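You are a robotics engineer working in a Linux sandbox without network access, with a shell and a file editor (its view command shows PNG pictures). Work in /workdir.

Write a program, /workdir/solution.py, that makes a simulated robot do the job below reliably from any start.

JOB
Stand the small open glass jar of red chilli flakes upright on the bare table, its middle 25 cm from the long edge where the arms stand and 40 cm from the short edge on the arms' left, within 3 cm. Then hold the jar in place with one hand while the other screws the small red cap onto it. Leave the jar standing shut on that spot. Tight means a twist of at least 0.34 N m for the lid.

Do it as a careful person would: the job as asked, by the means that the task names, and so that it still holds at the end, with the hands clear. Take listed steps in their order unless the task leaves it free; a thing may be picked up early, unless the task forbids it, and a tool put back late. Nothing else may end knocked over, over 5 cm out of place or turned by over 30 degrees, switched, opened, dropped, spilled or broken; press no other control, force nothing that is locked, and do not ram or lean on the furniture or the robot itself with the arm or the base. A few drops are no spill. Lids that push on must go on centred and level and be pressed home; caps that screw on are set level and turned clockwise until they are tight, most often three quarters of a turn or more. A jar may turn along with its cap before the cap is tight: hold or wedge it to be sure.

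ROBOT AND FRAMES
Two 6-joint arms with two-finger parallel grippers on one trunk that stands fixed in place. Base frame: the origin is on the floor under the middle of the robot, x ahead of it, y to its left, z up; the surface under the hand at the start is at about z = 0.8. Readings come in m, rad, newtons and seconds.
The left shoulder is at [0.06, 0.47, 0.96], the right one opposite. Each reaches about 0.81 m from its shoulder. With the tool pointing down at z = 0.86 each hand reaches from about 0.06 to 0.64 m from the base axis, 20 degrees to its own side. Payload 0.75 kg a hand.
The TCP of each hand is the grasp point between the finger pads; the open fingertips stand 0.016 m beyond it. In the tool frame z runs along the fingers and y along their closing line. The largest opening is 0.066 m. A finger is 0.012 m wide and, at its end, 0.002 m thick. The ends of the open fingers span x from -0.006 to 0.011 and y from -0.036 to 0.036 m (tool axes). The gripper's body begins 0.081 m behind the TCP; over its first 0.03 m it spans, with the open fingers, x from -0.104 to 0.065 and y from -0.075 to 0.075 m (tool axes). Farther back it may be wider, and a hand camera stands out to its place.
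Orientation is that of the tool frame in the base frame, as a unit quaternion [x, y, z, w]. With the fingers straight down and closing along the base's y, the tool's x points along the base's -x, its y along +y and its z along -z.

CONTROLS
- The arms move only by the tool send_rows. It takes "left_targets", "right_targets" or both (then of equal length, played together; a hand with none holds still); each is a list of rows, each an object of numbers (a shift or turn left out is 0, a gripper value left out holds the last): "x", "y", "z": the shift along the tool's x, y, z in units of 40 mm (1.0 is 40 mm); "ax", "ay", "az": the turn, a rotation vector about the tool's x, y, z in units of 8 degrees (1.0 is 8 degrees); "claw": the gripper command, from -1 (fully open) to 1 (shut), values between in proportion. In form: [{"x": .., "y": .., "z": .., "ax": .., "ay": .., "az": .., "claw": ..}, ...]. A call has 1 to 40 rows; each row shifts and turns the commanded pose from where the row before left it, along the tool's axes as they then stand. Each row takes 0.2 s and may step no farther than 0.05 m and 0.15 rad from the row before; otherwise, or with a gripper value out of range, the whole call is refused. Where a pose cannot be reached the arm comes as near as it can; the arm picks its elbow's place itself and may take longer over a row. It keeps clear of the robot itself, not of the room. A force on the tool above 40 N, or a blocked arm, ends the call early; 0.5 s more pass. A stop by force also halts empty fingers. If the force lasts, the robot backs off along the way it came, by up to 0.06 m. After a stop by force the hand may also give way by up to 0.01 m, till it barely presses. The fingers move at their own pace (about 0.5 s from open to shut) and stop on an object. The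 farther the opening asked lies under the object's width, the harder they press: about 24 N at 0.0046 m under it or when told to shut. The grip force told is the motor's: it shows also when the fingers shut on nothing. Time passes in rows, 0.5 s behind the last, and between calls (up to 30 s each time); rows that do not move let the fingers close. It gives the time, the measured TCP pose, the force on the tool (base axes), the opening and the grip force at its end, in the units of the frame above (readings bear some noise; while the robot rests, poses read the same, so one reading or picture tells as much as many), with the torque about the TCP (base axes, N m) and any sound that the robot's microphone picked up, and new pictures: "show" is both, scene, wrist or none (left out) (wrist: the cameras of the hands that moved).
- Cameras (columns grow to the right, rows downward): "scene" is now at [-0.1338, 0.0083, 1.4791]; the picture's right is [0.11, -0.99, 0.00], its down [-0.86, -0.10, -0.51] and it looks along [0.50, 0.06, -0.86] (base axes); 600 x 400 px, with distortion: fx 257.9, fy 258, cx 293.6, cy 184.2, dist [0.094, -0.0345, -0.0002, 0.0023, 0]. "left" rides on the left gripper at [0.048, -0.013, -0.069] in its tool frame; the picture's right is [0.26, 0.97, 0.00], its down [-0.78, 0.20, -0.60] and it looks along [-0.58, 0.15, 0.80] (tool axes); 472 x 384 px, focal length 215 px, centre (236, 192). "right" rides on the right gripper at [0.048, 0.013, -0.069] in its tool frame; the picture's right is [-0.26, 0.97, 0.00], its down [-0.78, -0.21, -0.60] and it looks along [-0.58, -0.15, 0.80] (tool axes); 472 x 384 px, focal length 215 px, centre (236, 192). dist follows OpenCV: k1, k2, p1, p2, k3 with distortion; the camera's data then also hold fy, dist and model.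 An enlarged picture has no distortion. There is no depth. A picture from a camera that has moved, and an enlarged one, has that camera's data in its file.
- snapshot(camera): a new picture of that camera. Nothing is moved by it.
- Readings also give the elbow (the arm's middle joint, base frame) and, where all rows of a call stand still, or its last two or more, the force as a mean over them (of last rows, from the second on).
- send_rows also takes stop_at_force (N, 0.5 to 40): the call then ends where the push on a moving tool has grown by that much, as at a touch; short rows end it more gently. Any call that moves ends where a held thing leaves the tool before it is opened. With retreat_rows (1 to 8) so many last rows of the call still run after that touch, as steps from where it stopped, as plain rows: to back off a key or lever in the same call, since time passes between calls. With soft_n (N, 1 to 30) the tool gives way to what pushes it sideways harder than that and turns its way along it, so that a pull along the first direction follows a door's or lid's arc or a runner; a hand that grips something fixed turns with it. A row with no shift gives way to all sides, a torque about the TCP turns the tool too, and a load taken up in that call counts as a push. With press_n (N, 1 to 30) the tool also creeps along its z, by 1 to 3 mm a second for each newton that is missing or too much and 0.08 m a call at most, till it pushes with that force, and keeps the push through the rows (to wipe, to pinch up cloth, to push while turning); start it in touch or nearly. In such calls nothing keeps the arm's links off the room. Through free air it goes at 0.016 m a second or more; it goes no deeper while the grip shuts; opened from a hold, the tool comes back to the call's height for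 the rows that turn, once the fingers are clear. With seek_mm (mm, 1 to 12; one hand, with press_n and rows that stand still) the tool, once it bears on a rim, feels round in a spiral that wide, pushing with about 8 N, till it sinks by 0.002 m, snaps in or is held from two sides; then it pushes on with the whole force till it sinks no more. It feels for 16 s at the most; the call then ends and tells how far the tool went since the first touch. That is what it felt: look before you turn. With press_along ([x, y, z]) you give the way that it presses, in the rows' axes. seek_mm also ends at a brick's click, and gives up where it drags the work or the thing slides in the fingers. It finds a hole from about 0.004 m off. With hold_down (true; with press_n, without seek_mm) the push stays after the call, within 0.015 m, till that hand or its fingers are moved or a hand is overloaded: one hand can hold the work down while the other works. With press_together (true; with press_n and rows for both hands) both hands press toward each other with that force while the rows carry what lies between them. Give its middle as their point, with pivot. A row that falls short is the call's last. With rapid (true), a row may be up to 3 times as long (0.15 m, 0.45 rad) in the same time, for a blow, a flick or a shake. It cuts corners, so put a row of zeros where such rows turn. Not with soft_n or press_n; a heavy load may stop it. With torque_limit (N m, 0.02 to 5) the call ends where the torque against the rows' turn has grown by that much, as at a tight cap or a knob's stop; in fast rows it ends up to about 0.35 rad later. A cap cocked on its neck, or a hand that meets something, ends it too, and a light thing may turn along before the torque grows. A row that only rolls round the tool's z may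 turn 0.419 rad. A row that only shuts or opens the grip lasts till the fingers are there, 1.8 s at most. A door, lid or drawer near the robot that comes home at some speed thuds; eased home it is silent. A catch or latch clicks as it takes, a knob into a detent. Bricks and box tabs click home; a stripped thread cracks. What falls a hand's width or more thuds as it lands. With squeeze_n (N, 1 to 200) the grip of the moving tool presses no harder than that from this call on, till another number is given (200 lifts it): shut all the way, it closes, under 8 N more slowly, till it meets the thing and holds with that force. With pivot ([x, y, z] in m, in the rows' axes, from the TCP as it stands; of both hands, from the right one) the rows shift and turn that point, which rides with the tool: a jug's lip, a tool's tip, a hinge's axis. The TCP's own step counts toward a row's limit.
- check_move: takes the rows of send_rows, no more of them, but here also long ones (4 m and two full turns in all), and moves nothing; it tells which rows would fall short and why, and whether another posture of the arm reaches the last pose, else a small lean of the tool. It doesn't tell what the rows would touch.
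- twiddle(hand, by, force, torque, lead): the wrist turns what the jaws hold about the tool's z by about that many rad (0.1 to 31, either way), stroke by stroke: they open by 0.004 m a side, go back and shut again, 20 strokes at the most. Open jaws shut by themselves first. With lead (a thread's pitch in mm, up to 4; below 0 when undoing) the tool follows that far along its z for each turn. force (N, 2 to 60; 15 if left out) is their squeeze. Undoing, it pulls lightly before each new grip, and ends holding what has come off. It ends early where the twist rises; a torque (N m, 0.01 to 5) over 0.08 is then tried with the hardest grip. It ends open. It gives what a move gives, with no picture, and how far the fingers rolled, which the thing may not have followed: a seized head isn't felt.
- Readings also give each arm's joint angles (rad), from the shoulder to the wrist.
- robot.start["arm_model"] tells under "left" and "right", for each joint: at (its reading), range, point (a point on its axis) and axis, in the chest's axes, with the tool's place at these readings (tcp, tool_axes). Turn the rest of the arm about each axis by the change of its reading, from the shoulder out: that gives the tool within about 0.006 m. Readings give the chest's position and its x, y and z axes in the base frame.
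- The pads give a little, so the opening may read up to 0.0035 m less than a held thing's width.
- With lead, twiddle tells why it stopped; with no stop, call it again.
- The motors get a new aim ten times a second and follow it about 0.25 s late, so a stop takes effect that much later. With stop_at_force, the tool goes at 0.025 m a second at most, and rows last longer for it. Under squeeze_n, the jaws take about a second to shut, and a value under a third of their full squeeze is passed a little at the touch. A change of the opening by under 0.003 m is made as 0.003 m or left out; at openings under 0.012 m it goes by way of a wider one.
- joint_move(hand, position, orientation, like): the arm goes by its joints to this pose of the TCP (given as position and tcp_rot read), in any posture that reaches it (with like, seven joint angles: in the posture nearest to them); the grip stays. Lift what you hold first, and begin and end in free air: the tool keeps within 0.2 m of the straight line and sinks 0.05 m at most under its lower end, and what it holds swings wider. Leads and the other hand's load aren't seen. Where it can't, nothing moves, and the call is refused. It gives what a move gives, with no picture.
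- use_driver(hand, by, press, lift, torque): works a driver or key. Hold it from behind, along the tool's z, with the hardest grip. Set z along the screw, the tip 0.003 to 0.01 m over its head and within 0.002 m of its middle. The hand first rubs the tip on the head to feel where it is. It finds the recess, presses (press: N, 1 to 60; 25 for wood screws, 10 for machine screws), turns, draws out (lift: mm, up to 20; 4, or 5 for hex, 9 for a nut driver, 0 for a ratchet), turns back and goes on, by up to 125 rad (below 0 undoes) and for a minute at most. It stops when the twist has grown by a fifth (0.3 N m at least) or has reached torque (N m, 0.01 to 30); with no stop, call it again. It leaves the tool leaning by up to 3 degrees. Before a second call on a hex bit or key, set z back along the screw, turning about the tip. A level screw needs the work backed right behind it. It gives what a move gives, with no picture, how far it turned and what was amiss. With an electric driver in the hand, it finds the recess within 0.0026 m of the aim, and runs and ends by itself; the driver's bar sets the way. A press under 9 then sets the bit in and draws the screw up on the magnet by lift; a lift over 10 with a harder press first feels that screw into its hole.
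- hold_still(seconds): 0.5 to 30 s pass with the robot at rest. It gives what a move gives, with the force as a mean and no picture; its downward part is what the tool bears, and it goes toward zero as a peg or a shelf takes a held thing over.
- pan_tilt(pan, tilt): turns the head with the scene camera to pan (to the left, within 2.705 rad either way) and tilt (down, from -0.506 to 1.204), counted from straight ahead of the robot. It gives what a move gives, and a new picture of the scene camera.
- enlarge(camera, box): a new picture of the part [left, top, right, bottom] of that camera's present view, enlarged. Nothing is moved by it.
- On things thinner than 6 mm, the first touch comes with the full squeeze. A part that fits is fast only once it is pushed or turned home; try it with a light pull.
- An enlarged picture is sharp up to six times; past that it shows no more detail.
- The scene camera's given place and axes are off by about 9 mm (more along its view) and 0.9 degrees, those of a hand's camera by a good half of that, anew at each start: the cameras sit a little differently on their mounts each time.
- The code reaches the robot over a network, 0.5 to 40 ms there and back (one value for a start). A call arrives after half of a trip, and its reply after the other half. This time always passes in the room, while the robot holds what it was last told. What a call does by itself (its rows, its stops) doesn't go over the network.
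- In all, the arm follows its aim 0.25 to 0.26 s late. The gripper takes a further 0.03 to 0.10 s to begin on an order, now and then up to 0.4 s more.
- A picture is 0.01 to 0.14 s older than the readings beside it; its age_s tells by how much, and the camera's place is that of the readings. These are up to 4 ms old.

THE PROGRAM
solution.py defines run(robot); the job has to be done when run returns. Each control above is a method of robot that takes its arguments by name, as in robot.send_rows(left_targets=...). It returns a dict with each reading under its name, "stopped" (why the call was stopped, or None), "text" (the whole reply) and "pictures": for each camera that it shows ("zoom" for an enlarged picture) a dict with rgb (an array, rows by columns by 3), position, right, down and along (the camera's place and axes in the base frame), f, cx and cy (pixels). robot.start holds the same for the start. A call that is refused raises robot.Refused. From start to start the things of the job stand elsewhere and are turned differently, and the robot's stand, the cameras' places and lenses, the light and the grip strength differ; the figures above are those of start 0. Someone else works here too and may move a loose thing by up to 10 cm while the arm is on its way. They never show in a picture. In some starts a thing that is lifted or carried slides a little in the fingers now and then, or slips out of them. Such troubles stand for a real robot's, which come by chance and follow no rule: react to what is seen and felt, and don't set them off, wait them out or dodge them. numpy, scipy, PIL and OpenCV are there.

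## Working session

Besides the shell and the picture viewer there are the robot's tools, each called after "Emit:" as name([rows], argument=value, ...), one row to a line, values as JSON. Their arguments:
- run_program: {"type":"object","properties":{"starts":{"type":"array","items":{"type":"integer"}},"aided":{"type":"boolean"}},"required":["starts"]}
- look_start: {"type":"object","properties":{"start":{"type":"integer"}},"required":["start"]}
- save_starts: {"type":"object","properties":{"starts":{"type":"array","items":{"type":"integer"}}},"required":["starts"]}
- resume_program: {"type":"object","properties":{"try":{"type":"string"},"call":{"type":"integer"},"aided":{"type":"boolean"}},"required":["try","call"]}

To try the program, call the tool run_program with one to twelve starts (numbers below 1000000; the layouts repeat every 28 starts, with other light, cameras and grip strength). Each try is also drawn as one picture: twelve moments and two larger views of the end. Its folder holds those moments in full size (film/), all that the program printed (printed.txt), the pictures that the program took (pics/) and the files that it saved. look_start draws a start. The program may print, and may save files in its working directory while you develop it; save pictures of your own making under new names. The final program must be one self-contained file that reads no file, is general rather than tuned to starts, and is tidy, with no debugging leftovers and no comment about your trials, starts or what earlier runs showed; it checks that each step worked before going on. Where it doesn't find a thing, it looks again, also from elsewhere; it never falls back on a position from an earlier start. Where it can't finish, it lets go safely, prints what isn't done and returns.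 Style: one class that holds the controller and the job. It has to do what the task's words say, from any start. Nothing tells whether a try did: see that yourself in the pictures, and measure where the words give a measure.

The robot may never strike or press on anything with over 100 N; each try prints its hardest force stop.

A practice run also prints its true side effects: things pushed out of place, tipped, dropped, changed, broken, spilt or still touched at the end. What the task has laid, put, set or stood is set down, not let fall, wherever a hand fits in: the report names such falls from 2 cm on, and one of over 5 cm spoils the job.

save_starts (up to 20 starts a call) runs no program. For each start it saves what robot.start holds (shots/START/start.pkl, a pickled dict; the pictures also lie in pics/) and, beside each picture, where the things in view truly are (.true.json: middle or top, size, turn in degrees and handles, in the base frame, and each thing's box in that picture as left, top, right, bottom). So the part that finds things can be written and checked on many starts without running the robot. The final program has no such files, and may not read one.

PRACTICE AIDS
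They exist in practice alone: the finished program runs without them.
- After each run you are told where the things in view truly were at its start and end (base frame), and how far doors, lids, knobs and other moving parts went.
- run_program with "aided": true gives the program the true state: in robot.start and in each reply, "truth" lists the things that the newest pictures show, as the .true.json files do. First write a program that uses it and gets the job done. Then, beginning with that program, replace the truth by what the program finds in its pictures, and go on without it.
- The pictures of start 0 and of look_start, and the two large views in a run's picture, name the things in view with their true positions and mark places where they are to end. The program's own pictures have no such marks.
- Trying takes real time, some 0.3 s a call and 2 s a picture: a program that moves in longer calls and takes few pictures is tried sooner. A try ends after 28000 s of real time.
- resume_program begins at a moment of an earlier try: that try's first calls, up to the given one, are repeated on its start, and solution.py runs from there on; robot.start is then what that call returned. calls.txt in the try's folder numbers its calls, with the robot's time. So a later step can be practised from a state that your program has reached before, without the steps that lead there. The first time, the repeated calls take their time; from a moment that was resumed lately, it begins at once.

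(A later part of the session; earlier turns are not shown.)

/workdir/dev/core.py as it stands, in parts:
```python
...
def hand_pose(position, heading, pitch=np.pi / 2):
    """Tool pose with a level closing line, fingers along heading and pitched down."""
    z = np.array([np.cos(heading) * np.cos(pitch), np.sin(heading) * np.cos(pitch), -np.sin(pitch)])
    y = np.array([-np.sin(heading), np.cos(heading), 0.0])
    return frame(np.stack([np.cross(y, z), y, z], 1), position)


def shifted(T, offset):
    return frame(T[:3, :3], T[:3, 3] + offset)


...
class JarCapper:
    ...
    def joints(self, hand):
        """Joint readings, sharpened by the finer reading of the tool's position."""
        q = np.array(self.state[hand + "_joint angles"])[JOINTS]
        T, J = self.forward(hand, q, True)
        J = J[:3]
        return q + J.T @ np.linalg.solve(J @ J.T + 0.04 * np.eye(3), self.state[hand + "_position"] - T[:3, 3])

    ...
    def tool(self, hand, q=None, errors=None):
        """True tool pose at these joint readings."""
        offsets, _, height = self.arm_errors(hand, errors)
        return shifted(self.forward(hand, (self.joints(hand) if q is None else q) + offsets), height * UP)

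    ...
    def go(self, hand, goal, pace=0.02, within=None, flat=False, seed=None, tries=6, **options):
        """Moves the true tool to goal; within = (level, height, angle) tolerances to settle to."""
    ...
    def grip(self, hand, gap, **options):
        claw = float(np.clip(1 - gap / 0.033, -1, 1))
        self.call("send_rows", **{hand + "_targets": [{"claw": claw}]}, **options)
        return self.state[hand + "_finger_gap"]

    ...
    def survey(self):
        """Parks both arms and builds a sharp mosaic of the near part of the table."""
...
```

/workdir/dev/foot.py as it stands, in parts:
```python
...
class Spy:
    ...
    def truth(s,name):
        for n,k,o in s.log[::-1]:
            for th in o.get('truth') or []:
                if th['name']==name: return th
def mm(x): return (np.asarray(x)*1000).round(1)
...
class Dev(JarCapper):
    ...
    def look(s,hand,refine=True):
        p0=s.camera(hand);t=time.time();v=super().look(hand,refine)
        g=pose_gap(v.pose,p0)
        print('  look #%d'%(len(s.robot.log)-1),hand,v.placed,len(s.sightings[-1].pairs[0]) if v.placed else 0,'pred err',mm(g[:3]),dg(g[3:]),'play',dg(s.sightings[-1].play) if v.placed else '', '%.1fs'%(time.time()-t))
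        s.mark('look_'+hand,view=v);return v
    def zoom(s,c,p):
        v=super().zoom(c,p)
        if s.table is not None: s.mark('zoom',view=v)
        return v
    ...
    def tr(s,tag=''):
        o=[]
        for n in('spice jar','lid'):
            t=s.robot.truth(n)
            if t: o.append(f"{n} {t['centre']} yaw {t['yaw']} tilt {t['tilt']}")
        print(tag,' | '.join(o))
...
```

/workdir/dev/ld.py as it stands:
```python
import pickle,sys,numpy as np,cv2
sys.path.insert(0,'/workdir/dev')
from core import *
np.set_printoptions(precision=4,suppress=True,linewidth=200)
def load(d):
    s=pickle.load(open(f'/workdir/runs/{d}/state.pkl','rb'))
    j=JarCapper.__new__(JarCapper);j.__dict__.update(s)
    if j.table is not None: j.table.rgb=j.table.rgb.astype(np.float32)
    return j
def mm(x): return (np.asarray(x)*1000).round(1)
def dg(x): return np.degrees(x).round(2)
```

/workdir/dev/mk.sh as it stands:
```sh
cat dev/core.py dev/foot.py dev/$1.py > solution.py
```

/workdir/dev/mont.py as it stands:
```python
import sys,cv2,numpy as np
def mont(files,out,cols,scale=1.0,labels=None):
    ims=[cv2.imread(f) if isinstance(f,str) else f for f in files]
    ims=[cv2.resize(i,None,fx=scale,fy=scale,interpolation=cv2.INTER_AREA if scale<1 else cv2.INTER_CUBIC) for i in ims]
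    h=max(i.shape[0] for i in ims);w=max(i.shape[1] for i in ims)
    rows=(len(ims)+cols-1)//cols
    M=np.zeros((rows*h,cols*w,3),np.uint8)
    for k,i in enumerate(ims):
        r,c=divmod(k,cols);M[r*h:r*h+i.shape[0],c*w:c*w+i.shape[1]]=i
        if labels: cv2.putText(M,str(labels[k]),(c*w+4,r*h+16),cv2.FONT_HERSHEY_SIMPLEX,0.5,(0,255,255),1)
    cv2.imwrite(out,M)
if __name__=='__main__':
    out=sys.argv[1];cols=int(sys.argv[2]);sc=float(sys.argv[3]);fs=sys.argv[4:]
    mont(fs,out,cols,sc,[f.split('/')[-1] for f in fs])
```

View /workdir/dev/m.png

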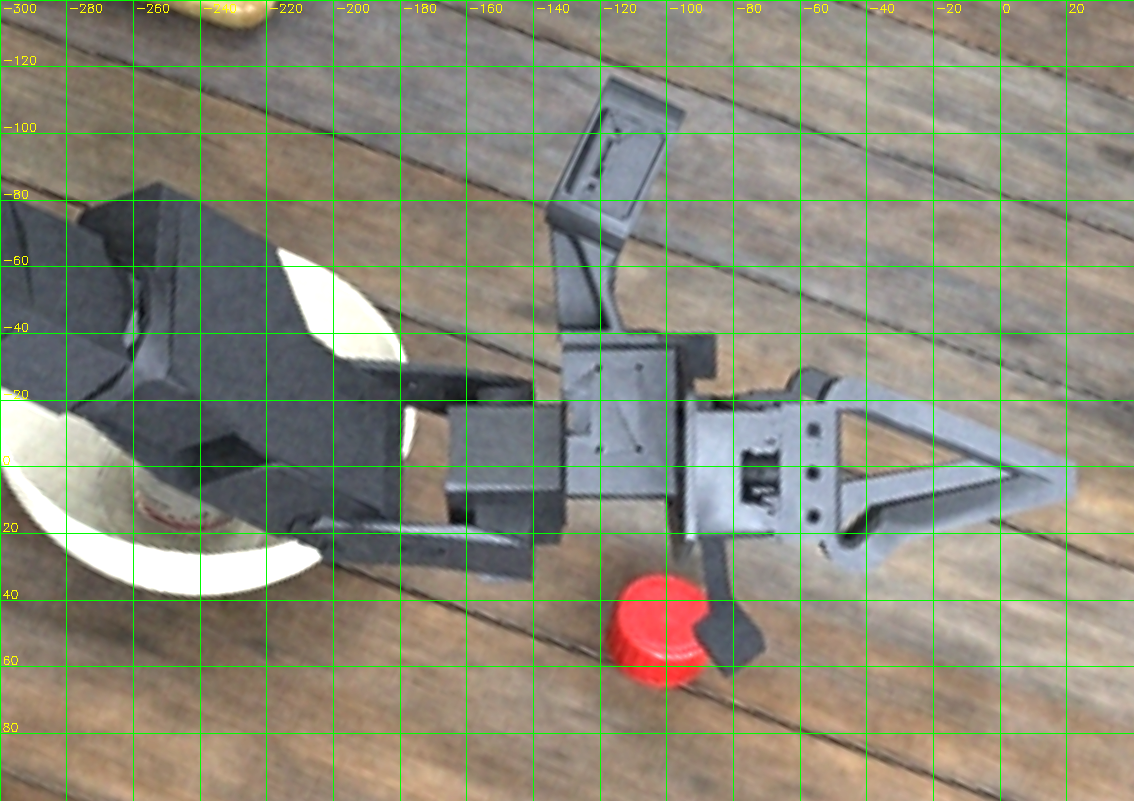

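```bash
cd /workdir; cat > dev/s2.py <<'E'
def script(j,spy):
    jar=np.array(spy.truth('spice jar')['centre']);lid=np.array(spy.truth('lid')['centre']);goal=lid+[0.11,0.06,-0.009]
    print(spy.truth('spice jar'));print(spy.truth('lid'))
    j.survey()
    for p,hd in (([0.33,0.30,0.98],0.6),([0.45,0.15,0.95],-1.9),([0.35,0.1,0.95],0.9),(lid+[0,0,0.06],-0.8)):
        j.go('left',hand_pose(p,hd),0.035);j.look('left')
    j.go('left',hand_pose([0.35,0.25,1.0],-0.4),0.035)
    j.go('left',hand_pose([0.33,0.44,1.1],0),0.035)
    for p,hd,pit in (([0.33,-0.25,1.02],1.9,90),([0.36,-0.05,1.0],0.2,90),([0.45,0.05,1.0],0.9,55)):
        j.go('right',hand_pose(p,hd,np.radians(pit)),0.035);j.look('right')
    j.zoom(jar,6);j.tr('before pick')
    jar=np.array(spy.truth('spice jar')['centre'])
    hd=np.arctan2(jar[1]+0.47,jar[0]-0.06)
    T=hand_pose(jar+[0,0,0.005],hd,np.radians(60))
    j.go('right',shifted(T,-0.13*T[:3,2]),0.03,flat=True);j.look('right')
    j.go('right',shifted(T,-0.04*T[:3,2]),flat=True,within=(0.002,0.003,0.015))
    j.go('right',T,0.01,flat=True,within=(0.0015,0.003,0.015));j.look('right',False)
    print('gap',j.grip('right',0));j.look('right',False);j.zoom(jar,6);j.tr('gripped')
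    j.go('right',shifted(T,[0,0,0.085]),0.015,flat=True);j.look('right',False);j.zoom(jar+[0,0,0.085],6);j.tr('lifted')
    print('tool',j.tool('right')[:3,3])
    hd=np.arctan2(goal[1]+0.47,goal[0]-0.06)
    reach=np.hypot(goal[1]+0.47,goal[0]-0.06);print('reach',reach)
    spot=np.array([0.06,-0.47,0.8])+min(reach,0.69)*np.array([np.cos(hd),np.sin(hd),0])
    P=hand_pose(spot+[0,0,0.055],hd,np.radians(60))
    j.go('right',shifted(P,[0,0,0.085]-0.03*np.array([np.cos(hd),np.sin(hd),0])),0.02,flat=True)
    j.go('right',shifted(P,[0,0,0.012]),0.015,flat=True,within=(0.003,0.003,0.015));j.zoom(spot+[0,0,0.05],6);j.tr('over')
    print('tool',j.tool('right')[:3,3])
    j.go('right',shifted(P,[0,0,-0.003]),0.004,flat=True);j.zoom(spot+[0,0,0.05],6);j.tr('down')
    print('tool',j.tool('right')[:3,3])
    j.grip('right',0.066);j.zoom(spot+[0,0,0.05],6);j.tr('released')
    jar=np.array(spy.truth('spice jar')['centre'])
    for pit in (45,30,15):
        H=hand_pose(jar+[0,0,0.002],hd,np.radians(pit))
        j.go('right',H,flat=True);print(pit,j.joints('right'))
    j.go('right',H,flat=True,within=(0.002,0.002,0.015));j.look('right',False)
    print('gap',j.grip('right',0));j.zoom(spot+[0,0,0.05],4);j.tr('held')
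    j.go('right',shifted(H,[0,0,0.01]),0.005,flat=True)
    G=hand_pose(goal+[0,0,0.052],hd,np.radians(15))
    j.go('right',shifted(G,[0,0,0.01]),0.005,flat=True,within=(0.003,0.003,0.015))
    j.go('right',shifted(G,[0,0,-0.002]),0.004,flat=True);j.zoom(goal+[0,0,0.05],4);j.tr('moved')
    j.grip('right',0.066);j.zoom(goal+[0,0,0.05],6);j.tr('released')
    jar=np.array(spy.truth('spice jar')['centre'])
    H=hand_pose(jar+[0,0,0.002],hd,np.radians(15))
    j.go('right',H,flat=True,within=(0.0015,0.002,0.015))
    print('gap',j.grip('right',0));j.look('right',False);j.zoom(goal+[0,0,0.05],4);j.tr('held')
E
sh dev/mk.sh s2
```

```text
(no output)
```

Emit:
run_program(starts=[0], aided=true)

```text
start 0: the program ran to its end; ended at 92 s after 66 calls; force stops 0; side effects: spice chilli is still touched; picture: runs/009_start0/film.png
truly, at the start (base frame, m): spice jar middle [0.39, -0.19, 0.858], turned -90.0 degrees; plank table top [0.77, -0.39, 0.8], turned -90.0 degrees; lid middle [0.35, 0.07, 0.809], turned -90.0 degrees; cereal bowl middle [0.39, -0.19, 0.834], turned -90.0 degrees; onion piece middle [0.64, -0.282, 0.82], turned 49.0 degrees; onion piece middle [0.646, -0.308, 0.822], turned -90.0 degrees; onion piece middle [0.658, -0.259, 0.82], turned 47.0 degrees; onion piece middle [0.659, -0.277, 0.82], turned -90.0 degrees; onion piece middle [0.681, -0.256, 0.82], turned -149.0 degrees; onion piece middle [0.663, -0.381, 0.822], turned -90.0 degrees
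truly, at the end (base frame, m): spice jar middle [0.452, 0.135, 0.85], turned -73.0 degrees; lid middle [0.35, 0.07, 0.809], turned -90.0 degrees; kitchen scale tare button middle [0.524, 0.34, 0.819], slid to -0.0 (shut 0.0, open 0.002); kitchen scale middle [0.61, 0.395, 0.809], turned -90.0 degrees; cereal bowl middle [0.39, -0.19, 0.834], turned -90.0 degrees; onion piece middle [0.658, -0.259, 0.82], turned 47.0 degrees
truly, parts that move: kitchen scale tare button slides from 0 (shut) to 2 (open) mm: -0 at the start, -0 to -0 on the way, -0 at the end
```

```bash
cd /workdir; cat runs/009_start0/out.txt | cut -c1-250; ls runs/009_start0/pics/*.png | tail -18 | tr '\n' ' '; python3 dev/mont.py dev/m.png 4 0.62 $(ls runs/009_start0/pics/*.png | tail -16)
```

```text
{'name': 'spice jar', 'centre': [0.39, -0.19, 0.858], 'size': [0.043, 0.043, 0.1], 'yaw': -90.0, 'tilt': 0, 'foot_top_z': [0.808, 0.908]}
{'name': 'lid', 'centre': [0.35, 0.07, 0.809], 'size': [0.039, 0.039, 0.018], 'yaw': -90.0, 'tilt': 0, 'foot_top_z': [0.8, 0.818]}
    go left 0 [ 1.1 -1.4  0.4] [-0.41 -0.34 -0.02] t 6.7 F [2.4, -0.6, 7.0]
  look #12 left True 80 pred err [-6.9 -5.8  0.2] [-0.19 -1.33  2.17] play [ 0.   -0.    0.   -0.   -0.    0.06] 2.6s
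    go left 0 [1.5 0.6 2.2] [-0.3  -0.46 -0.03] t 13.9 F [-18.6, 15.2, -4.9]
  look #14 left True 80 pred err [ 5.3 -0.7 -4.5] [-0.75 -0.41 -0.43] play [-0.01  0.   -0.    0.03 -0.06  0.07] 3.1s
    go left 0 [-0.4 -0.5  7.9] [-0.63 -0.32  0.  ] t 21.6 F [15.1, -17.6, 1.1]
  look #16 left True 80 pred err [3.3 3.  3. ] [-0.17 -0.02  0.19] play [-0.02 -0.04 -0.03  0.02 -0.01 -0.02] 2.3s
    go left 0 [ 0.1 -1.   2.7] [-0.28  0.    0.26] t 27.0 F [-2.1, 2.7, 3.2]
  look #18 left True 80 pred err [-1.3  0.2 -0.3] [-0.02  0.14 -0.1 ] play [-0.   -0.05 -0.05  0.09 -0.02 -0.13] 2.5s
    go left 0 [ 0.7  2.1 -3.3] [0.4  0.52 0.02] t 31.0 F [12.0, -8.8, 2.0]
    go left 0 [ 1.7 -1.2 -0.9] [0.37 0.55 0.07] t 33.0 F [11.3, -2.2, 5.0]
    go right 0 [ 0.9 -0.1  1. ] [ 0.14 -0.19 -0.04] t 36.8 F [1.7, 0.9, 6.8]
  look #22 right True 80 pred err [ 1.  -3.5 -3.7] [-0.37  0.15  0.91] play [-0.   -0.    0.   -0.   -0.   -0.02] 2.3s
    go right 0 [0.5 0.6 4.3] [ 0.41 -0.47 -0.09] t 42.1 F [-15.2, -24.0, -9.9]
  look #24 right True 80 pred err [-1.4  1.8  0.3] [0.11 0.34 0.01] play [ 0.01  0.   -0.    0.03  0.   -0.07] 2.5s
    go right 0 [-2.4  0.2  0.9] [0.05 0.08 0.2 ] t 46.2 F [-11.2, -15.0, -2.4]
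  look #26 right True 80 pred err [-0.5  1.1  0.4] [ 0.17 -0.09  0.01] play [ 0.02 -0.    0.    0.03  0.02  0.08] 2.0s
before pick spice jar [0.39, -0.19, 0.858] yaw -90.0 tilt 0 | lid [0.35, 0.07, 0.809] yaw -90.0 tilt 0
    go right 0 [-0.2 -1.9 -2. ] [-0.17  0.49 -0.69] t 50.6 F [9.6, 10.2, 2.4]
  look #29 right True 80 pred err [1.2 1.3 0.3] [-0.08  0.08 -0.01] play [ 0.    0.03 -0.04  0.03  0.04 -0.  ] 1.9s
    go right 0 [-1.1  1.5 -2.6] [-0.14  0.14  0.22] t 53.5 F [-10.1, -7.7, 0.6]
    go right 0 [-1.2  0.3  0. ] [-0.17  0.03  0.57] t 55.1 F [-9.0, -9.6, 3.5]
  look #32 right False 0 pred err [ 0.2  0.6 -0.1] [ 0.13 -0.15 -0.02] play  1.5s
gap 0.0413
  look #34 right False 0 pred err [0.2 0.2 0. ] [-0.  0.  0.] play  1.9s
gripped spice jar [0.389, -0.187, 0.858] yaw -91.0 tilt 1 | lid [0.35, 0.07, 0.809] yaw -90.0 tilt 0
    go right 0 [1.5 0.2 5.6] [ 0.94 -0.81 -0.01] t 60.4 F [-0.7, -1.5, -11.8]
  look #37 right False 0 pred err [0.2 0.3 0.7] [ 0.02 -0.01  0.01] play  1.8s
lifted spice jar [0.386, -0.189, 0.938] yaw -91.0 tilt 2 | lid [0.35, 0.07, 0.809] yaw -90.0 tilt 0
tool [ 0.3887 -0.1898  0.943 ]
reach 0.7211102550927978
    go right 0 [1.2 1.4 8.7] [ 0.49 -0.48 -0.37] t 64.5 F [-18.0, -27.4, -6.4]
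    go right 0 [ 0.5 -1.2  2.2] [-0.07 -0.1   0.14] t 66.2 F [-17.7, -29.0, -0.8]
over spice jar [0.438, 0.106, 0.86] yaw -75.0 tilt 1 | lid [0.35, 0.07, 0.809] yaw -90.0 tilt 0
tool [0.4422 0.1053 0.8648]
    go right 0 [-0.5 -0.7 -2.6] [-0.59  0.16  0.17] t 68.0 F [13.9, 22.2, 10.6]
down spice jar [0.439, 0.106, 0.85] yaw -75.0 tilt 1 | lid [0.35, 0.07, 0.809] yaw -90.0 tilt 0
tool [0.4433 0.1048 0.8546]
released spice jar [0.44, 0.106, 0.85] yaw -75.0 tilt 0 | lid [0.35, 0.07, 0.809] yaw -90.0 tilt 0
    go right 0 [ 0.2  1.7 10.8] [ 1.39 -0.76 -0.02] t 70.7 F [15.8, 24.6, -5.9]
45 [ 0.9929  0.9073  1.0468 -0.002   0.426   0.016 ]
    go right 0 [1.5 0.7 2.7] [ 0.24 -0.38 -0.01] t 72.0 F [12.2, 20.9, -7.1]
30 [ 0.9948  0.8499  1.297  -0.024  -0.049   0.044 ]
    go right 0 [ 1.2  0.2 -1.2] [ 0.04 -0.19 -0.07] t 73.2 F [3.6, 5.1, 4.1]
15 [ 0.9949  0.8897  1.4008 -0.002  -0.4591  0.021 ]
    go right 0 [-0.6  0.1 -2.1] [-0.59  0.3   0.3 ] t 73.9 F [-10.2, -15.1, 7.2]
    go right 1 [-0.7 -0.2 -0.7] [-0.3   0.03  0.21] t 74.7 F [-9.5, -13.5, 6.0]
  look #51 right False 0 pred err [ 0.1  0.1 -0. ] [-0.06  0.03  0.  ] play  1.5s
gap 0.0399
held spice jar [0.436, 0.108, 0.85] yaw -73.0 tilt 1 | lid [0.35, 0.07, 0.809] yaw -90.0 tilt 0
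    go right 0 [0.2 2.5 6.7] [ 1.13 -0.56  0.21] t 78.3 F [11.0, 18.1, -12.6]
    go right 0 [0.4 0.6 3.3] [ 0.21 -0.06 -0.39] t 80.5 F [-14.0, -20.1, 5.4]
    go right 1 [-0.5 -1.8 -1.1] [-0.42 -0.37  0.23] t 82.6 F [4.5, 5.5, -8.6]
    go right 0 [-0.8 -0.8 -2.5] [-0.64 -0.07  0.38] t 85.8 F [-10.2, -13.5, 7.9]
moved spice jar [0.455, 0.133, 0.85] yaw -74.0 tilt 1 | lid [0.35, 0.07, 0.809] yaw -90.0 tilt 0
released spice jar [0.456, 0.132, 0.85] yaw -74.0 tilt 0 | lid [0.35, 0.07, 0.809] yaw -90.0 tilt 0
    go right 0 [-1.2 -0.7 -6.5] [-0.39  0.57 -0.05] t 88.6 F [13.1, 18.4, -10.8]
    go right 1 [ 1.5 -0.7  0.8] [ 0.07  0.04 -0.3 ] t 89.5 F [-1.8, -1.3, 3.3]
    go right 2 [0.9 0.3 1.8] [ 0.18 -0.04 -0.03] t 90.3 F [3.9, 6.8, 4.5]
gap 0.0406
  look #65 right False 0 pred err [0. 0. 0.] [ 0.  0. -0.] play  1.8s
held spice jar [0.452, 0.135, 0.85] yaw -73.0 tilt 0 | lid [0.35, 0.07, 0.809] yaw -90.0 tilt 0
runs/009_start0/pics/029_right.png runs/009_start0/pics/031_right.png runs/009_start0/pics/032_zoom.png runs/009_start0/pics/035_right.png runs/009_start0/pics/039_right.png runs/009_start0/pics/041_right.png runs/009_start0/pics/042_zoom.png runs/009_start0/pics/045_right.png runs/009_start0/pics/046_zoom.png runs/009_start0/pics/050_zoom.png runs/009_start0/pics/052_zoom.png runs/009_start0/pics/054_zoom.png runs/009_start0/pics/061_right.png runs/009_start0/pics/063_zoom.png runs/009_start0/pics/070_zoom.png runs/009_start0/pics/072_zoom.png runs/009_start0/pics/078_right.png runs/009_start0/pics/079_zoom.png 
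```

View /workdir/dev/m.png

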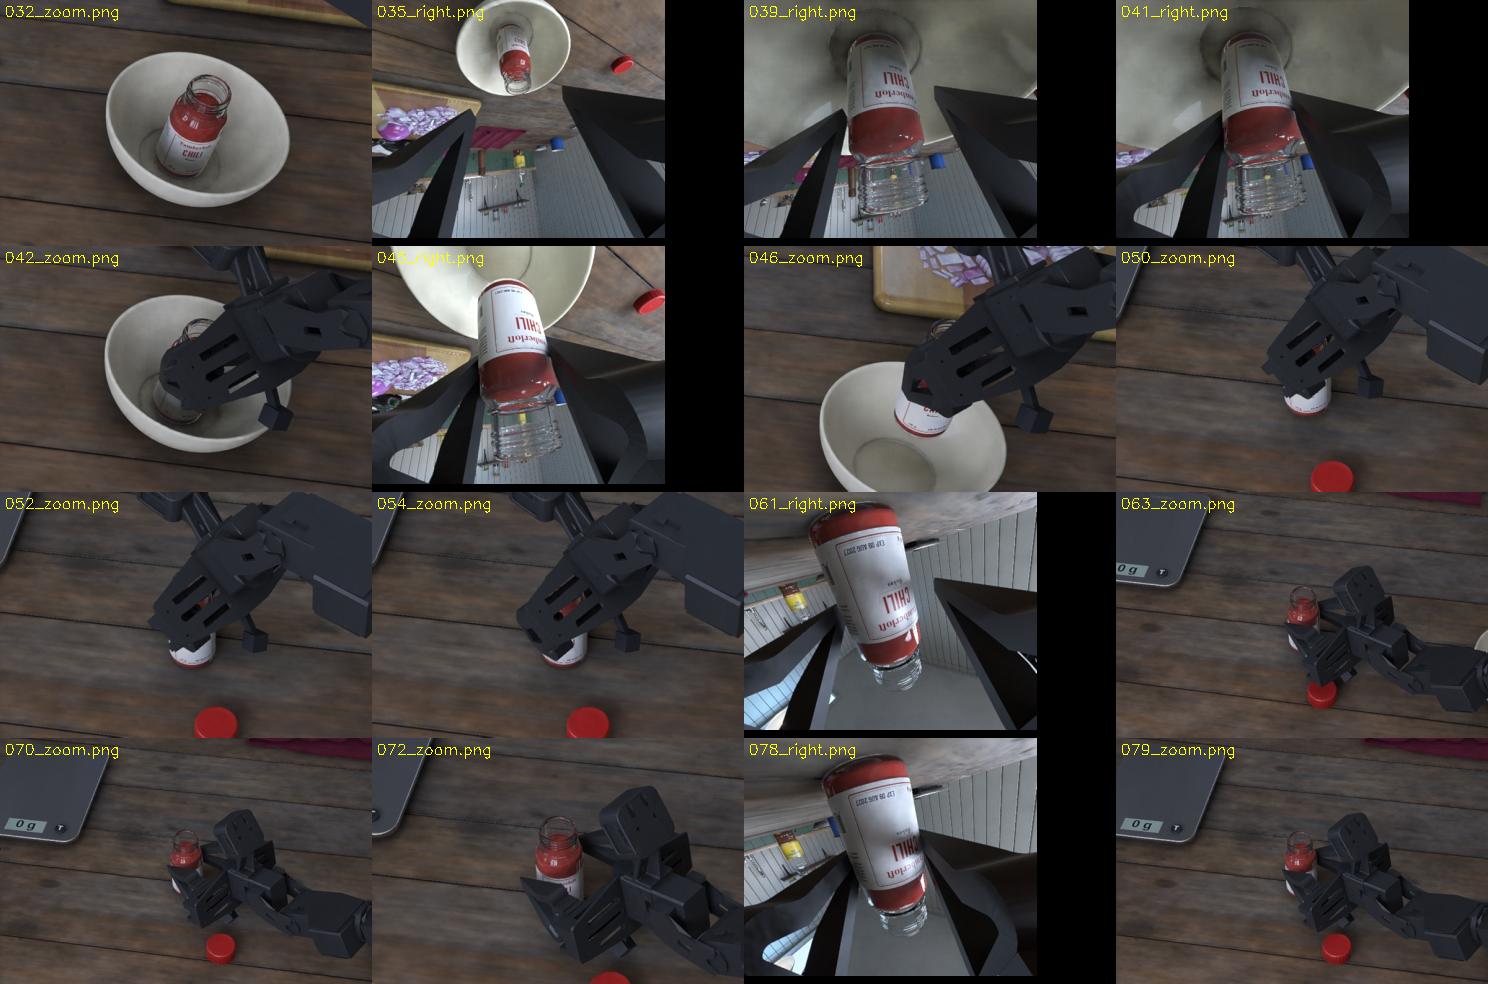

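```bash
cd /workdir; cat > dev/s3.py <<'E'
def script(j,spy):
    C=lambda n:np.array(spy.truth(n)['centre'])
    jar=C('spice jar');lid=C('lid');goal=lid+[0.11,0.06,-0.009]
    j.survey()
    for p,hd in (([0.33,0.30,0.98],0.6),([0.45,0.15,0.95],-1.9),([0.35,0.1,0.95],0.9),(lid+[0,0,0.06],-0.8)):
        j.go('left',hand_pose(p,hd),0.035);j.look('left')
    j.go('left',hand_pose([0.35,0.25,1.0],-0.4),0.035)
    j.go('left',hand_pose([0.33,0.44,1.1],0),0.035)
    for p,hd,pit in (([0.33,-0.25,1.02],1.9,90),([0.36,-0.05,1.0],0.2,90),([0.45,0.05,1.0],0.9,55)):
        j.go('right',hand_pose(p,hd,np.radians(pit)),0.035);j.look('right')
    j.zoom(jar,6);jar=C('spice jar')
    hd=np.arctan2(jar[1]+0.47,jar[0]-0.06)
    T=hand_pose(jar+[0,0,0.005],hd,np.radians(60))
    j.go('right',shifted(T,-0.13*T[:3,2]),0.03,flat=True);j.look('right')
    j.go('right',shifted(T,-0.04*T[:3,2]),flat=True,within=(0.002,0.003,0.015))
    j.go('right',T,0.01,flat=True,within=(0.0015,0.003,0.015))
    print('gap',j.grip('right',0))
    j.go('right',shifted(T,[0,0,0.085]),0.015,flat=True)
    hd=np.arctan2(goal[1]+0.47,goal[0]-0.06)
    reach=np.hypot(goal[1]+0.47,goal[0]-0.06);print('reach',reach)
    spot=np.array([0.06,-0.47,0.8])+min(reach,0.69)*np.array([np.cos(hd),np.sin(hd),0])
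    P=hand_pose(spot+[0,0,0.055],hd,np.radians(60))
    j.go('right',shifted(P,[0,0,0.085]-0.03*np.array([np.cos(hd),np.sin(hd),0])),0.02,flat=True)
    j.go('right',shifted(P,[0,0,0.012]),0.015,flat=True,within=(0.003,0.003,0.015))
    j.go('right',shifted(P,[0,0,-0.003]),0.004,flat=True)
    j.grip('right',0.066)
    j.go('right',shifted(P,-0.12*P[:3,2]),flat=True)
    j.go('right',hand_pose([0.36,-0.15,1.04],0.8,np.radians(60)),0.03,flat=True)
    j.zoom(spot+[0,0,0.05],6);j.tr('released')
    lid=C('lid')
    L=hand_pose(lid+[0,0,0.0095],0.2)
    j.go('left',shifted(L,[0,0,0.16]),0.03)
    j.go('left',shifted(L,[0,0,0.04]),0.02,within=(0.002,0.003,0.015));j.look('left')
    j.go('left',L,0.006,within=(0.001,0.001,0.01));j.look('left',False)
    print('gap',j.grip('left',0));j.look('left',False);j.zoom(lid,6);j.tr('cap gripped');print('tool',j.tool('left')[:3,3])
    j.go('left',shifted(L,[0,0,0.02]),0.01);j.look('left',False)
    j.go('left',shifted(L,[0.02,0.2,0.02]),0.02);j.zoom(spot+[0,0.05,0.05],4);j.tr('cap parked');print('tool',j.tool('left')[:3,3])
    jar=C('spice jar')
    H=hand_pose(jar+[0,0,0.002],hd,np.radians(15))
    j.go('right',shifted(H,-0.07*H[:3,2]+[0,0,0.1]),flat=True)
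    j.go('right',shifted(H,-0.06*H[:3,2]),flat=True,within=(0.002,0.003,0.015));j.look('right',False)
    j.go('right',H,0.01,flat=True,within=(0.002,0.002,0.015))
    print('gap',j.grip('right',0))
    j.go('right',shifted(H,[0,0,0.01]),0.005,flat=True)
    G=hand_pose(goal+[0,0,0.052],hd,np.radians(15))
    j.go('right',shifted(G,[0,0,0.01]),0.005,flat=True,within=(0.003,0.003,0.015))
    j.go('right',shifted(G,[0,0,-0.002]),0.004,flat=True)
    j.grip('right',0.066);j.zoom(goal+[0,0,0.05],6);j.tr('released')
    j.go('right',G,flat=True,within=(0.0015,0.002,0.015))
    print('gap',j.grip('right',0));j.look('right',False);j.zoom(goal+[0,0,0.05],6);j.tr('held')
    jar=C('spice jar')
    j.go('left',shifted(L,[0.02,0.2,0.13]),0.02)
    S=hand_pose(jar+[0,0,0.05+0.0185],0.2)
    j.go('left',shifted(S,[0,0,0.04]),0.02,within=(0.002,0.003,0.015));j.look('left');j.zoom(jar+[0,0,0.06],6);j.tr('hover');print('tool',j.tool('left')[:3,3])
    for k in range(3):
        off=C('spice jar')-C('lid');T=j.tool('left');print('off',mm(off))
        S=hand_pose(T[:3,3]+off+[0,0,0.059+0.006],0.2)
        j.go('left',S,0.006,within=(0.0007,0.002,0.01));j.zoom(jar+[0,0,0.06],6);j.tr('near');print('tool',j.tool('left')[:3,3])
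        if np.linalg.norm((C('spice jar')-C('lid'))[:2])<0.0011: break
    j.look('left',False);j.look('right',False)
    import os;print(os.getcwd(),os.path.exists('/workdir/runs/009_start0/state.pkl'))
E
sh dev/mk.sh s3
```

```text
(no output)
```

Emit:
run_program(starts=[0], aided=true)

```text
start 0: the program ran to its end; ended at 134 s after 94 calls; force stops 0; side effects: spice chilli is still touched; spice chilli/cap is still touched; picture: runs/010_start0/film.png
truly, at the start (base frame, m): spice jar middle [0.39, -0.19, 0.858], turned -90.0 degrees; plank table top [0.77, -0.39, 0.8], turned -90.0 degrees; lid middle [0.35, 0.07, 0.809], turned -90.0 degrees; cereal bowl middle [0.39, -0.19, 0.834], turned -90.0 degrees; onion piece middle [0.64, -0.282, 0.82], turned 49.0 degrees; onion piece middle [0.646, -0.308, 0.822], turned -90.0 degrees; onion piece middle [0.658, -0.259, 0.82], turned 47.0 degrees; onion piece middle [0.659, -0.277, 0.82], turned -90.0 degrees; onion piece middle [0.681, -0.256, 0.82], turned -149.0 degrees; onion piece middle [0.663, -0.381, 0.822], turned -90.0 degrees
truly, at the end (base frame, m): spice jar middle [0.452, 0.129, 0.85], turned -73.0 degrees; plank table top [0.77, -0.39, 0.8], turned -90.0 degrees; lid middle [0.452, 0.129, 0.916], turned -90.0 degrees; kitchen scale tare button middle [0.524, 0.34, 0.819], slid to -0.0 (shut 0.0, open 0.002); kitchen scale middle [0.61, 0.395, 0.809], turned -90.0 degrees; cereal bowl middle [0.39, -0.19, 0.834], turned -90.0 degrees
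truly, parts that move: kitchen scale tare button slides from 0 (shut) to 2 (open) mm: -0 at the start, -0 to -0 on the way, -0 at the end
```

```bash
cd /workdir; d=$(ls -d runs/* | tail -1); tail -n +22 $d/out.txt | cut -c1-250; python3 dev/mont.py dev/m.png 4 0.62 $(ls $d/pics/*.png | tail -16)
```

```text
    go right 0 [ 0.7 -0.9 -0.3] [-0.14  0.01  0.09] t 56.5 F [-8.5, -10.2, 2.5]
gap 0.0413
    go right 0 [ 1.1 -0.3  5.1] [ 0.48 -0.28 -0.01] t 60.2 F [-2.7, 0.2, -11.5]
reach 0.7211102550927978
    go right 0 [4.5 0.1 8.5] [ 0.78 -0.42 -0.64] t 63.6 F [-17.9, -27.1, -5.4]
    go right 0 [-2.7  1.8  1. ] [-0.19  0.3   0.27] t 65.1 F [-19.2, -29.1, -2.1]
    go right 1 [ 0.  -1.3  0.2] [-0.31  0.01  0.4 ] t 65.9 F [-20.1, -32.0, -2.3]
    go right 0 [ 1.4 -0.4 -2.1] [-0.41 -0.47  0.01] t 68.2 F [-5.8, -6.4, 7.9]
    go right 0 [-0.6  3.3 10. ] [ 1.37 -0.6  -0.13] t 71.8 F [15.0, 24.5, 2.3]
    go right 0 [-0.7  1.4 -6.2] [-0.32  0.51  0.28] t 73.9 F [11.2, 10.8, 5.1]
released spice jar [0.438, 0.106, 0.85] yaw -76.0 tilt 0 | lid [0.35, 0.07, 0.809] yaw -90.0 tilt 0
    go left 0 [ 1.5 -1.4 -0.4] [ 0.09  0.1  -0.08] t 77.3 F [-12.5, 16.8, -4.9]
    go left 0 [1.  1.  1.1] [-0.27 -0.11 -0.21] t 79.2 F [2.6, -4.6, 6.2]
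  look #46 left True 80 pred err [-0.9 -0.5 -0.5] [-0.11 -0.02 -0.1 ] play [ 0.07 -0.04  0.03  0.04 -0.04 -0.01] 2.8s
    go left 0 [0.2 0.1 0.3] [-0.18 -0.02 -0.16] t 83.2 F [3.1, -3.4, 7.8]
  look #48 left False 0 pred err [-0.   0.1  0. ] [-0.01 -0.01  0.01] play  1.6s
gap 0.0374
  look #50 left False 0 pred err [0. 0. 0.] [ 0. -0.  0.] play  1.7s
cap gripped spice jar [0.438, 0.106, 0.85] yaw -76.0 tilt 0 | lid [0.35, 0.072, 0.809] yaw -90.0 tilt 0
tool [0.35   0.07   0.8181]
    go left 0 [-0.9  1.2  6.7] [-0.39 -0.19 -0.08] t 87.2 F [-2.0, 2.6, -9.0]
  look #53 left False 0 pred err [ 0.1 -0.1  0.3] [-0.04 -0.03  0.  ] play  1.8s
    go left 0 [-0.4  0.3 -1.8] [0.4  0.49 0.11] t 90.7 F [13.6, -9.5, -4.5]
cap parked spice jar [0.438, 0.106, 0.85] yaw -76.0 tilt 0 | lid [0.369, 0.273, 0.831] yaw -91.0 tilt 1
tool [0.3704 0.2697 0.8403]
    go right 0 [-4.1 -4.5 -2.9] [-0.56 -0.06  0.05] t 92.9 F [-8.1, -14.1, 3.0]
    go right 0 [-1.  -2.5 -1.3] [-0.54 -0.16  0.14] t 94.6 F [-7.1, -13.1, 6.4]
    go right 1 [-0.2 -0.7  1.5] [0.1  0.3  0.06] t 95.4 F [8.1, 13.4, -7.4]
  look #59 right False 0 pred err [-0.1 -0.3  0.1] [-0.02  0.02 -0.01] play  1.7s
    go right 0 [0.5 2.  4.4] [ 0.55 -0.13 -0.23] t 98.1 F [-11.6, -16.5, 6.4]
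    go right 1 [-0.6  1.5  4. ] [ 0.48 -0.31  0.01] t 98.8 F [-9.9, -17.0, 5.2]
    go right 2 [-0.7 -2.4 -1.7] [-0.34 -0.16  0.28] t 100.2 F [0.1, -4.4, -4.5]
    go right 3 [-0.8 -1.2 -1.5] [-0.61  0.04  0.05] t 101.1 F [10.0, 14.1, -8.9]
gap 0.04
    go right 0 [0.7 1.8 8.5] [ 1.31 -0.38 -0.24] t 103.5 F [9.5, 15.6, -5.2]
    go right 0 [ 0.2 -2.9 -9.7] [-0.78  0.62 -0.13] t 105.6 F [-14.1, -20.0, 8.5]
    go right 1 [ 0.  -2.9 -9.6] [-1.    0.78 -0.4 ] t 107.0 F [5.7, 13.6, 9.5]
    go right 2 [ 0.3 -2.3 -9.5] [-0.87  0.82 -0.42] t 107.9 F [3.6, 9.9, 9.6]
    go right 3 [ 0.3 -2.2 -9.5] [-0.75  0.94  0.14] t 108.8 F [3.1, 6.2, 11.2]
    go right 4 [ 0.4 -2.3 -9.5] [-0.65  0.95 -0.28] t 109.8 F [-0.8, 2.3, 16.3]
    go right 5 [ 0.3 -2.2 -9.5] [-0.57  0.87 -0.29] t 110.8 F [0.7, 4.4, 17.5]
    go right 0 [ -3.1  -6.5 -21. ] [-2.3   1.65 -0.24] t 111.9 F [-11.9, -15.8, 21.4]
released spice jar [0.452, 0.129, 0.85] yaw -72.0 tilt 0 | lid [0.369, 0.274, 0.833] yaw -91.0 tilt 1
    go right 0 [2.5 2.5 9.1] [ 1.59 -1.72  0.01] t 114.0 F [12.0, 19.3, -10.5]
    go right 1 [1.8 1.8 4.3] [ 0.46 -1.19  0.13] t 114.7 F [1.2, -0.4, -6.7]
    go right 2 [ 0.8  1.  12.8] [ 0.46 -0.78  0.36] t 116.2 F [-13.1, -20.8, 18.3]
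    go right 3 [-2.8  4.   2.6] [ 0.25 -0.56  0.45] t 117.3 F [13.1, 18.5, -10.3]
    go right 4 [0.9 1.7 2.3] [ 0.28 -0.53  0.07] t 118.1 F [2.2, 3.7, -8.5]
    go right 5 [ 1.2  1.2 12.6] [ 0.72 -0.39 -0.02] t 119.2 F [-11.9, -19.1, 13.1]
gap 0.0389
  look #82 right False 0 pred err [ 0.  -0.1  0.1] [-0.06  0.04 -0.01] play  1.9s
held spice jar [0.452, 0.129, 0.85] yaw -73.0 tilt 0 | lid [0.369, 0.274, 0.834] yaw -91.0 tilt 1
    go left 0 [ 0.  -0.5 -0.7] [0.01 0.06 0.18] t 123.2 F [-0.9, 0.1, -8.8]
    go left 0 [ 0.5 -0.5 -0.8] [0.16 0.05 0.01] t 125.5 F [-19.0, 16.5, -5.4]
  look #86 left True 80 pred err [ 0.5 -1.2 -1. ] [0.17 0.03 0.2 ] play [ 0.04  0.04  0.05 -0.09 -0.01  0.14] 2.9s
hover spice jar [0.452, 0.129, 0.85] yaw -73.0 tilt 0 | lid [0.453, 0.132, 0.949] yaw -90.0 tilt 0
tool [0.4521 0.1286 0.9589]
off [ -1.  -3. -99.]
    go left 0 [1.6 0.5 1.8] [-0.22 -0.35  0.09] t 129.3 F [4.5, -3.5, 6.7]
    go left 1 [-0.3 -1.3  3.2] [-0.29 -0.29 -0.26] t 130.7 F [13.3, -12.8, 0.4]
    go left 2 [-0.2 -1.2  3.1] [-0.24 -0.21 -0.35] t 131.4 F [18.4, -15.6, 0.8]
    go left 3 [ 0.1 -0.1  1.1] [-0.12 -0.07 -0.13] t 132.4 F [-0.5, 1.8, -7.8]
near spice jar [0.452, 0.129, 0.85] yaw -73.0 tilt 0 | lid [0.452, 0.129, 0.915] yaw -90.0 tilt 0
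tool [0.4509 0.1258 0.9238]
  look #93 left False 0 pred err [ 0.3 -0.2  0.7] [-0.09 -0.1   0.  ] play  1.7s
  look #94 right False 0 pred err [ 0.1  0.1 -0. ] [ 0.01 -0.01  0.  ] play  1.6s
/workdir/runs/010_start0 True
```

View /workdir/dev/m.png

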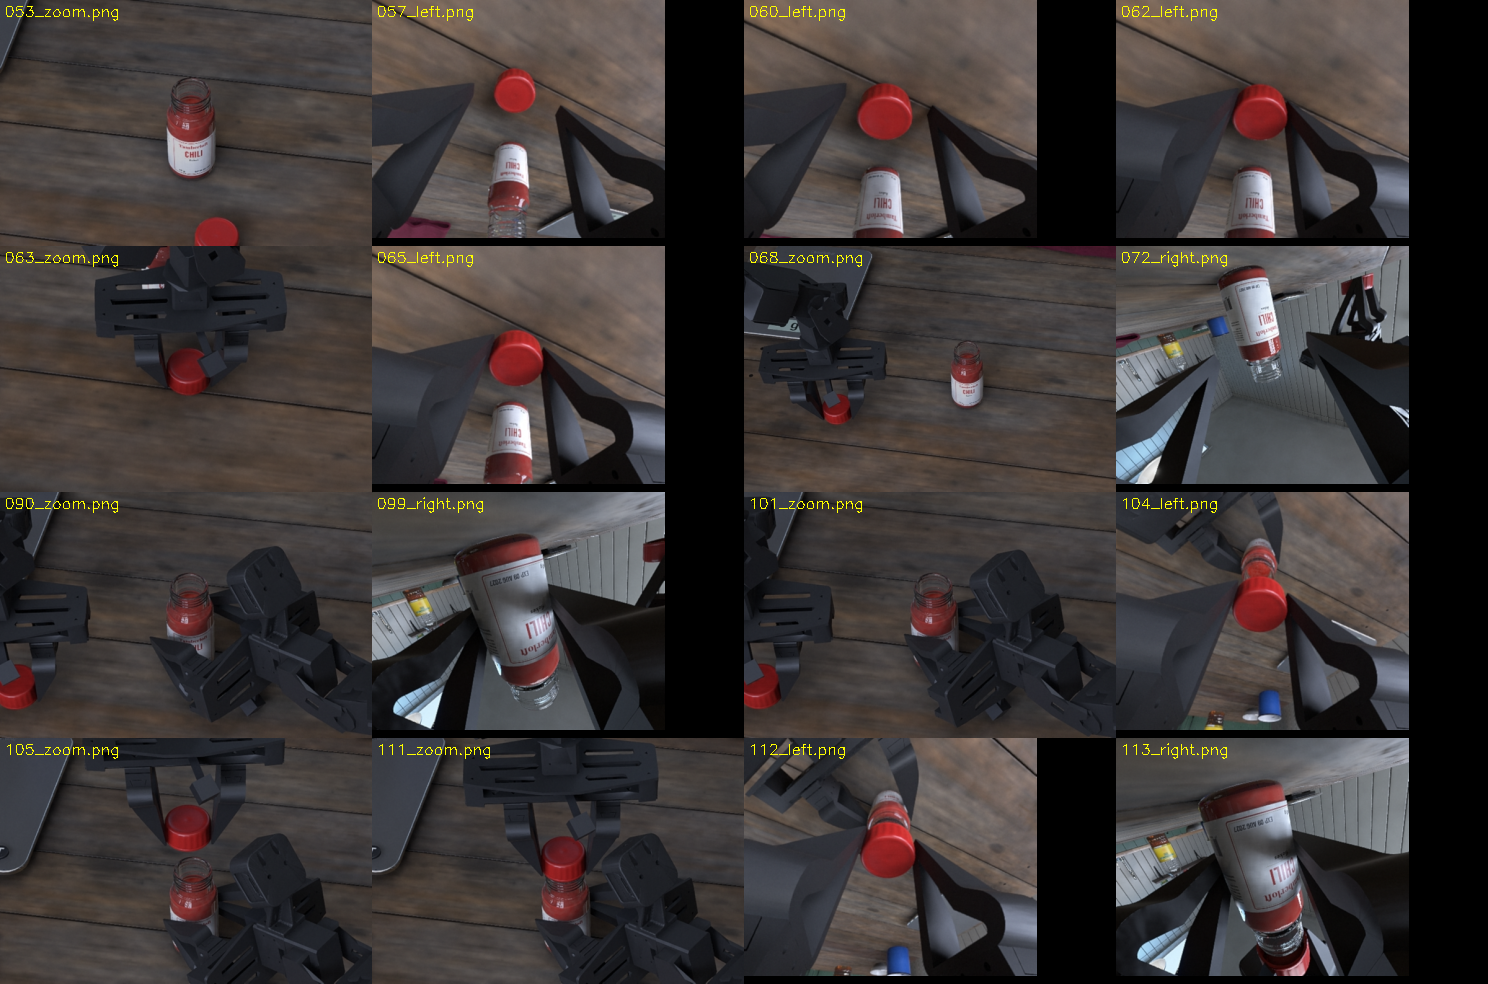

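```bash
cd /workdir; cat > dev/t.py <<'E'
from ld import *
L=pickle.load(open('/workdir/runs/010_start0/log.pkl','rb'))
for i in range(59,84):
    n,k,o=L[i]
    if 'right_position' not in o: continue
    t={x['name']:x for x in o.get('truth',[])}
    s=t.get('spice jar')
    print(i,n,len(k.get('right_targets',[])),o['time'],o['right_position'],o['right_finger_gap'],o['right_grasp_force'],o['right_wrist_force'],s and (s['centre'],s['tilt']),o.get('stopped'))
print(L[66][2]['text'])
E
cd dev; python3 t.py; ls ../runs/010_start0/film; sed -n 60,70p ../runs/010_start0/calls.txt | cut -c1-200
```

```text
59 send_rows 1 96.1 [0.4025, 0.0599, 0.8664] 0.066 0.1 [7.9, 13.2, -7.4] ([0.438, 0.106, 0.85], 0) None
60 send_rows 7 98.1 [0.4335, 0.1057, 0.8478] 0.066 0.0 [-11.6, -16.5, 6.4] ([0.438, 0.106, 0.85], 0) None
61 send_rows 1 98.8 [0.4347, 0.1064, 0.8482] 0.066 0.0 [-9.9, -17.0, 5.2] ([0.438, 0.106, 0.85], 0) None
62 send_rows 4 100.2 [0.4349, 0.1104, 0.8538] 0.066 0.0 [0.1, -4.4, -4.5] ([0.438, 0.106, 0.85], 0) None
63 send_rows 2 101.1 [0.435, 0.109, 0.8537] 0.066 0.0 [10.0, 14.1, -8.9] ([0.438, 0.106, 0.85], 0) None
64 send_rows 1 102.5 [0.4354, 0.1081, 0.8536] 0.04 24.4 [10.2, 16.6, -3.0] ([0.434, 0.107, 0.85], 0) None
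65 send_rows 2 103.5 [0.4335, 0.1061, 0.8536] 0.04 23.7 [9.5, 15.6, -5.2] ([0.432, 0.105, 0.85], 2) None
66 send_rows 8 105.6 [0.456, 0.1352, 0.8717] 0.0382 24.2 [-14.1, -20.0, 8.5] ([0.452, 0.13, 0.85], 1) None
67 send_rows 4 107.0 [0.4561, 0.1351, 0.8716] 0.0382 23.8 [5.7, 13.6, 9.5] ([0.452, 0.13, 0.85], 1) None
68 send_rows 2 107.9 [0.4558, 0.1344, 0.8716] 0.0382 24.0 [3.6, 9.9, 9.6] ([0.452, 0.129, 0.85], 0) None
69 send_rows 2 108.8 [0.4559, 0.1343, 0.8715] 0.0382 24.4 [3.1, 6.2, 11.2] ([0.452, 0.129, 0.85], 0) None
70 send_rows 2 109.8 [0.4557, 0.1344, 0.8715] 0.0382 24.1 [-0.8, 2.3, 16.3] ([0.452, 0.129, 0.85], 0) None
71 send_rows 2 110.8 [0.4558, 0.1343, 0.8715] 0.0382 23.8 [0.7, 4.4, 17.5] ([0.452, 0.129, 0.85], 0) None
72 send_rows 3 111.9 [0.4592, 0.1386, 0.871] 0.0382 24.0 [-11.9, -15.8, 21.4] ([0.454, 0.132, 0.851], 5) None
73 send_rows 1 112.8 [0.4598, 0.1328, 0.8406] 0.066 0.1 [-1.0, -1.9, 9.1] ([0.451, 0.129, 0.85], 0) None
75 send_rows 3 114.0 [0.4536, 0.1295, 0.843] 0.066 0.1 [12.0, 19.3, -10.5] ([0.452, 0.129, 0.85], 0) None
76 send_rows 1 114.7 [0.4544, 0.1303, 0.8478] 0.066 0.1 [1.2, -0.4, -6.7] ([0.452, 0.129, 0.85], 0) None
77 send_rows 4 116.2 [0.4554, 0.1311, 0.8393] 0.066 0.1 [-13.1, -20.8, 18.3] ([0.452, 0.129, 0.85], 0) None
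78 send_rows 3 117.3 [0.4589, 0.128, 0.8496] 0.066 0.0 [13.1, 18.5, -10.3] ([0.452, 0.129, 0.85], 0) None
79 send_rows 1 118.1 [0.4553, 0.1305, 0.8498] 0.066 0.1 [2.2, 3.7, -8.5] ([0.452, 0.129, 0.85], 0) None
80 send_rows 3 119.2 [0.4549, 0.1308, 0.8395] 0.066 0.1 [-11.9, -19.1, 13.1] ([0.452, 0.129, 0.85], 0) None
81 send_rows 1 120.7 [0.4544, 0.1318, 0.8395] 0.0389 24.0 [-13.9, -20.0, 11.7] ([0.452, 0.129, 0.85], 0) None
82 send_rows 1 121.4 [0.4545, 0.1318, 0.8395] 0.0389 24.1 [-12.6, -17.9, 12.1] ([0.452, 0.129, 0.85], 0) None
time: 105.6
left_position: [0.3667, 0.277, 0.8394]
left_tcp_rot: [-0.085, 0.996, 0.004, -0.006]
left_wrist_force: [3.7, -2.4, -4.0]
left_torque: [-0.05, -0.08, 0.0]
left_finger_gap: 0.0373
left_grasp_force: 24.3
left_joint angles: [0.562, 0.269, 0.0, 2.007, 0.002, 0.88, 0.73]
left_elbow: [0.176, 0.397, 1.233]
right_position: [0.456, 0.1352, 0.8717]
right_tcp_rot: [-0.368, 0.695, 0.298, 0.54]
right_wrist_force: [-14.1, -20.0, 8.5]
right_torque: [0.2, -0.07, -0.05]
right_finger_gap: 0.0382
right_grasp_force: 24.2
right_joint angles: [0.991, 0.953, 0.0, 1.204, 0.002, -0.344, 0.014]
right_elbow: [0.213, -0.2359, 1.085]
right joints allow a turn about the tool's z of: [2.967, -2.967]
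chest position: [-0.0002, -0.0, 0.96]
chest axes: [[1.0, 0.0, 0.0001], [0.0, 1.0, 0.0], [-0.0001, 0.0, 1.0]]
head pan, tilt: [0.152, 0.88]
00_0s.png
01_4s.png
02_21s.png
03_33s.png
04_47s.png
05_60s.png
06_72s.png
07_83s.png
08_96s.png
09_109s.png
10_121s.png
11_134s.png
60 98.1 s send_rows
61 98.8 s send_rows
62 100.2 s send_rows
63 101.1 s send_rows
64 102.5 s send_rows
65 103.5 s send_rows
66 105.6 s send_rows
67 107.0 s send_rows
68 107.9 s send_rows
69 108.8 s send_rows
70 109.8 s send_rows
```

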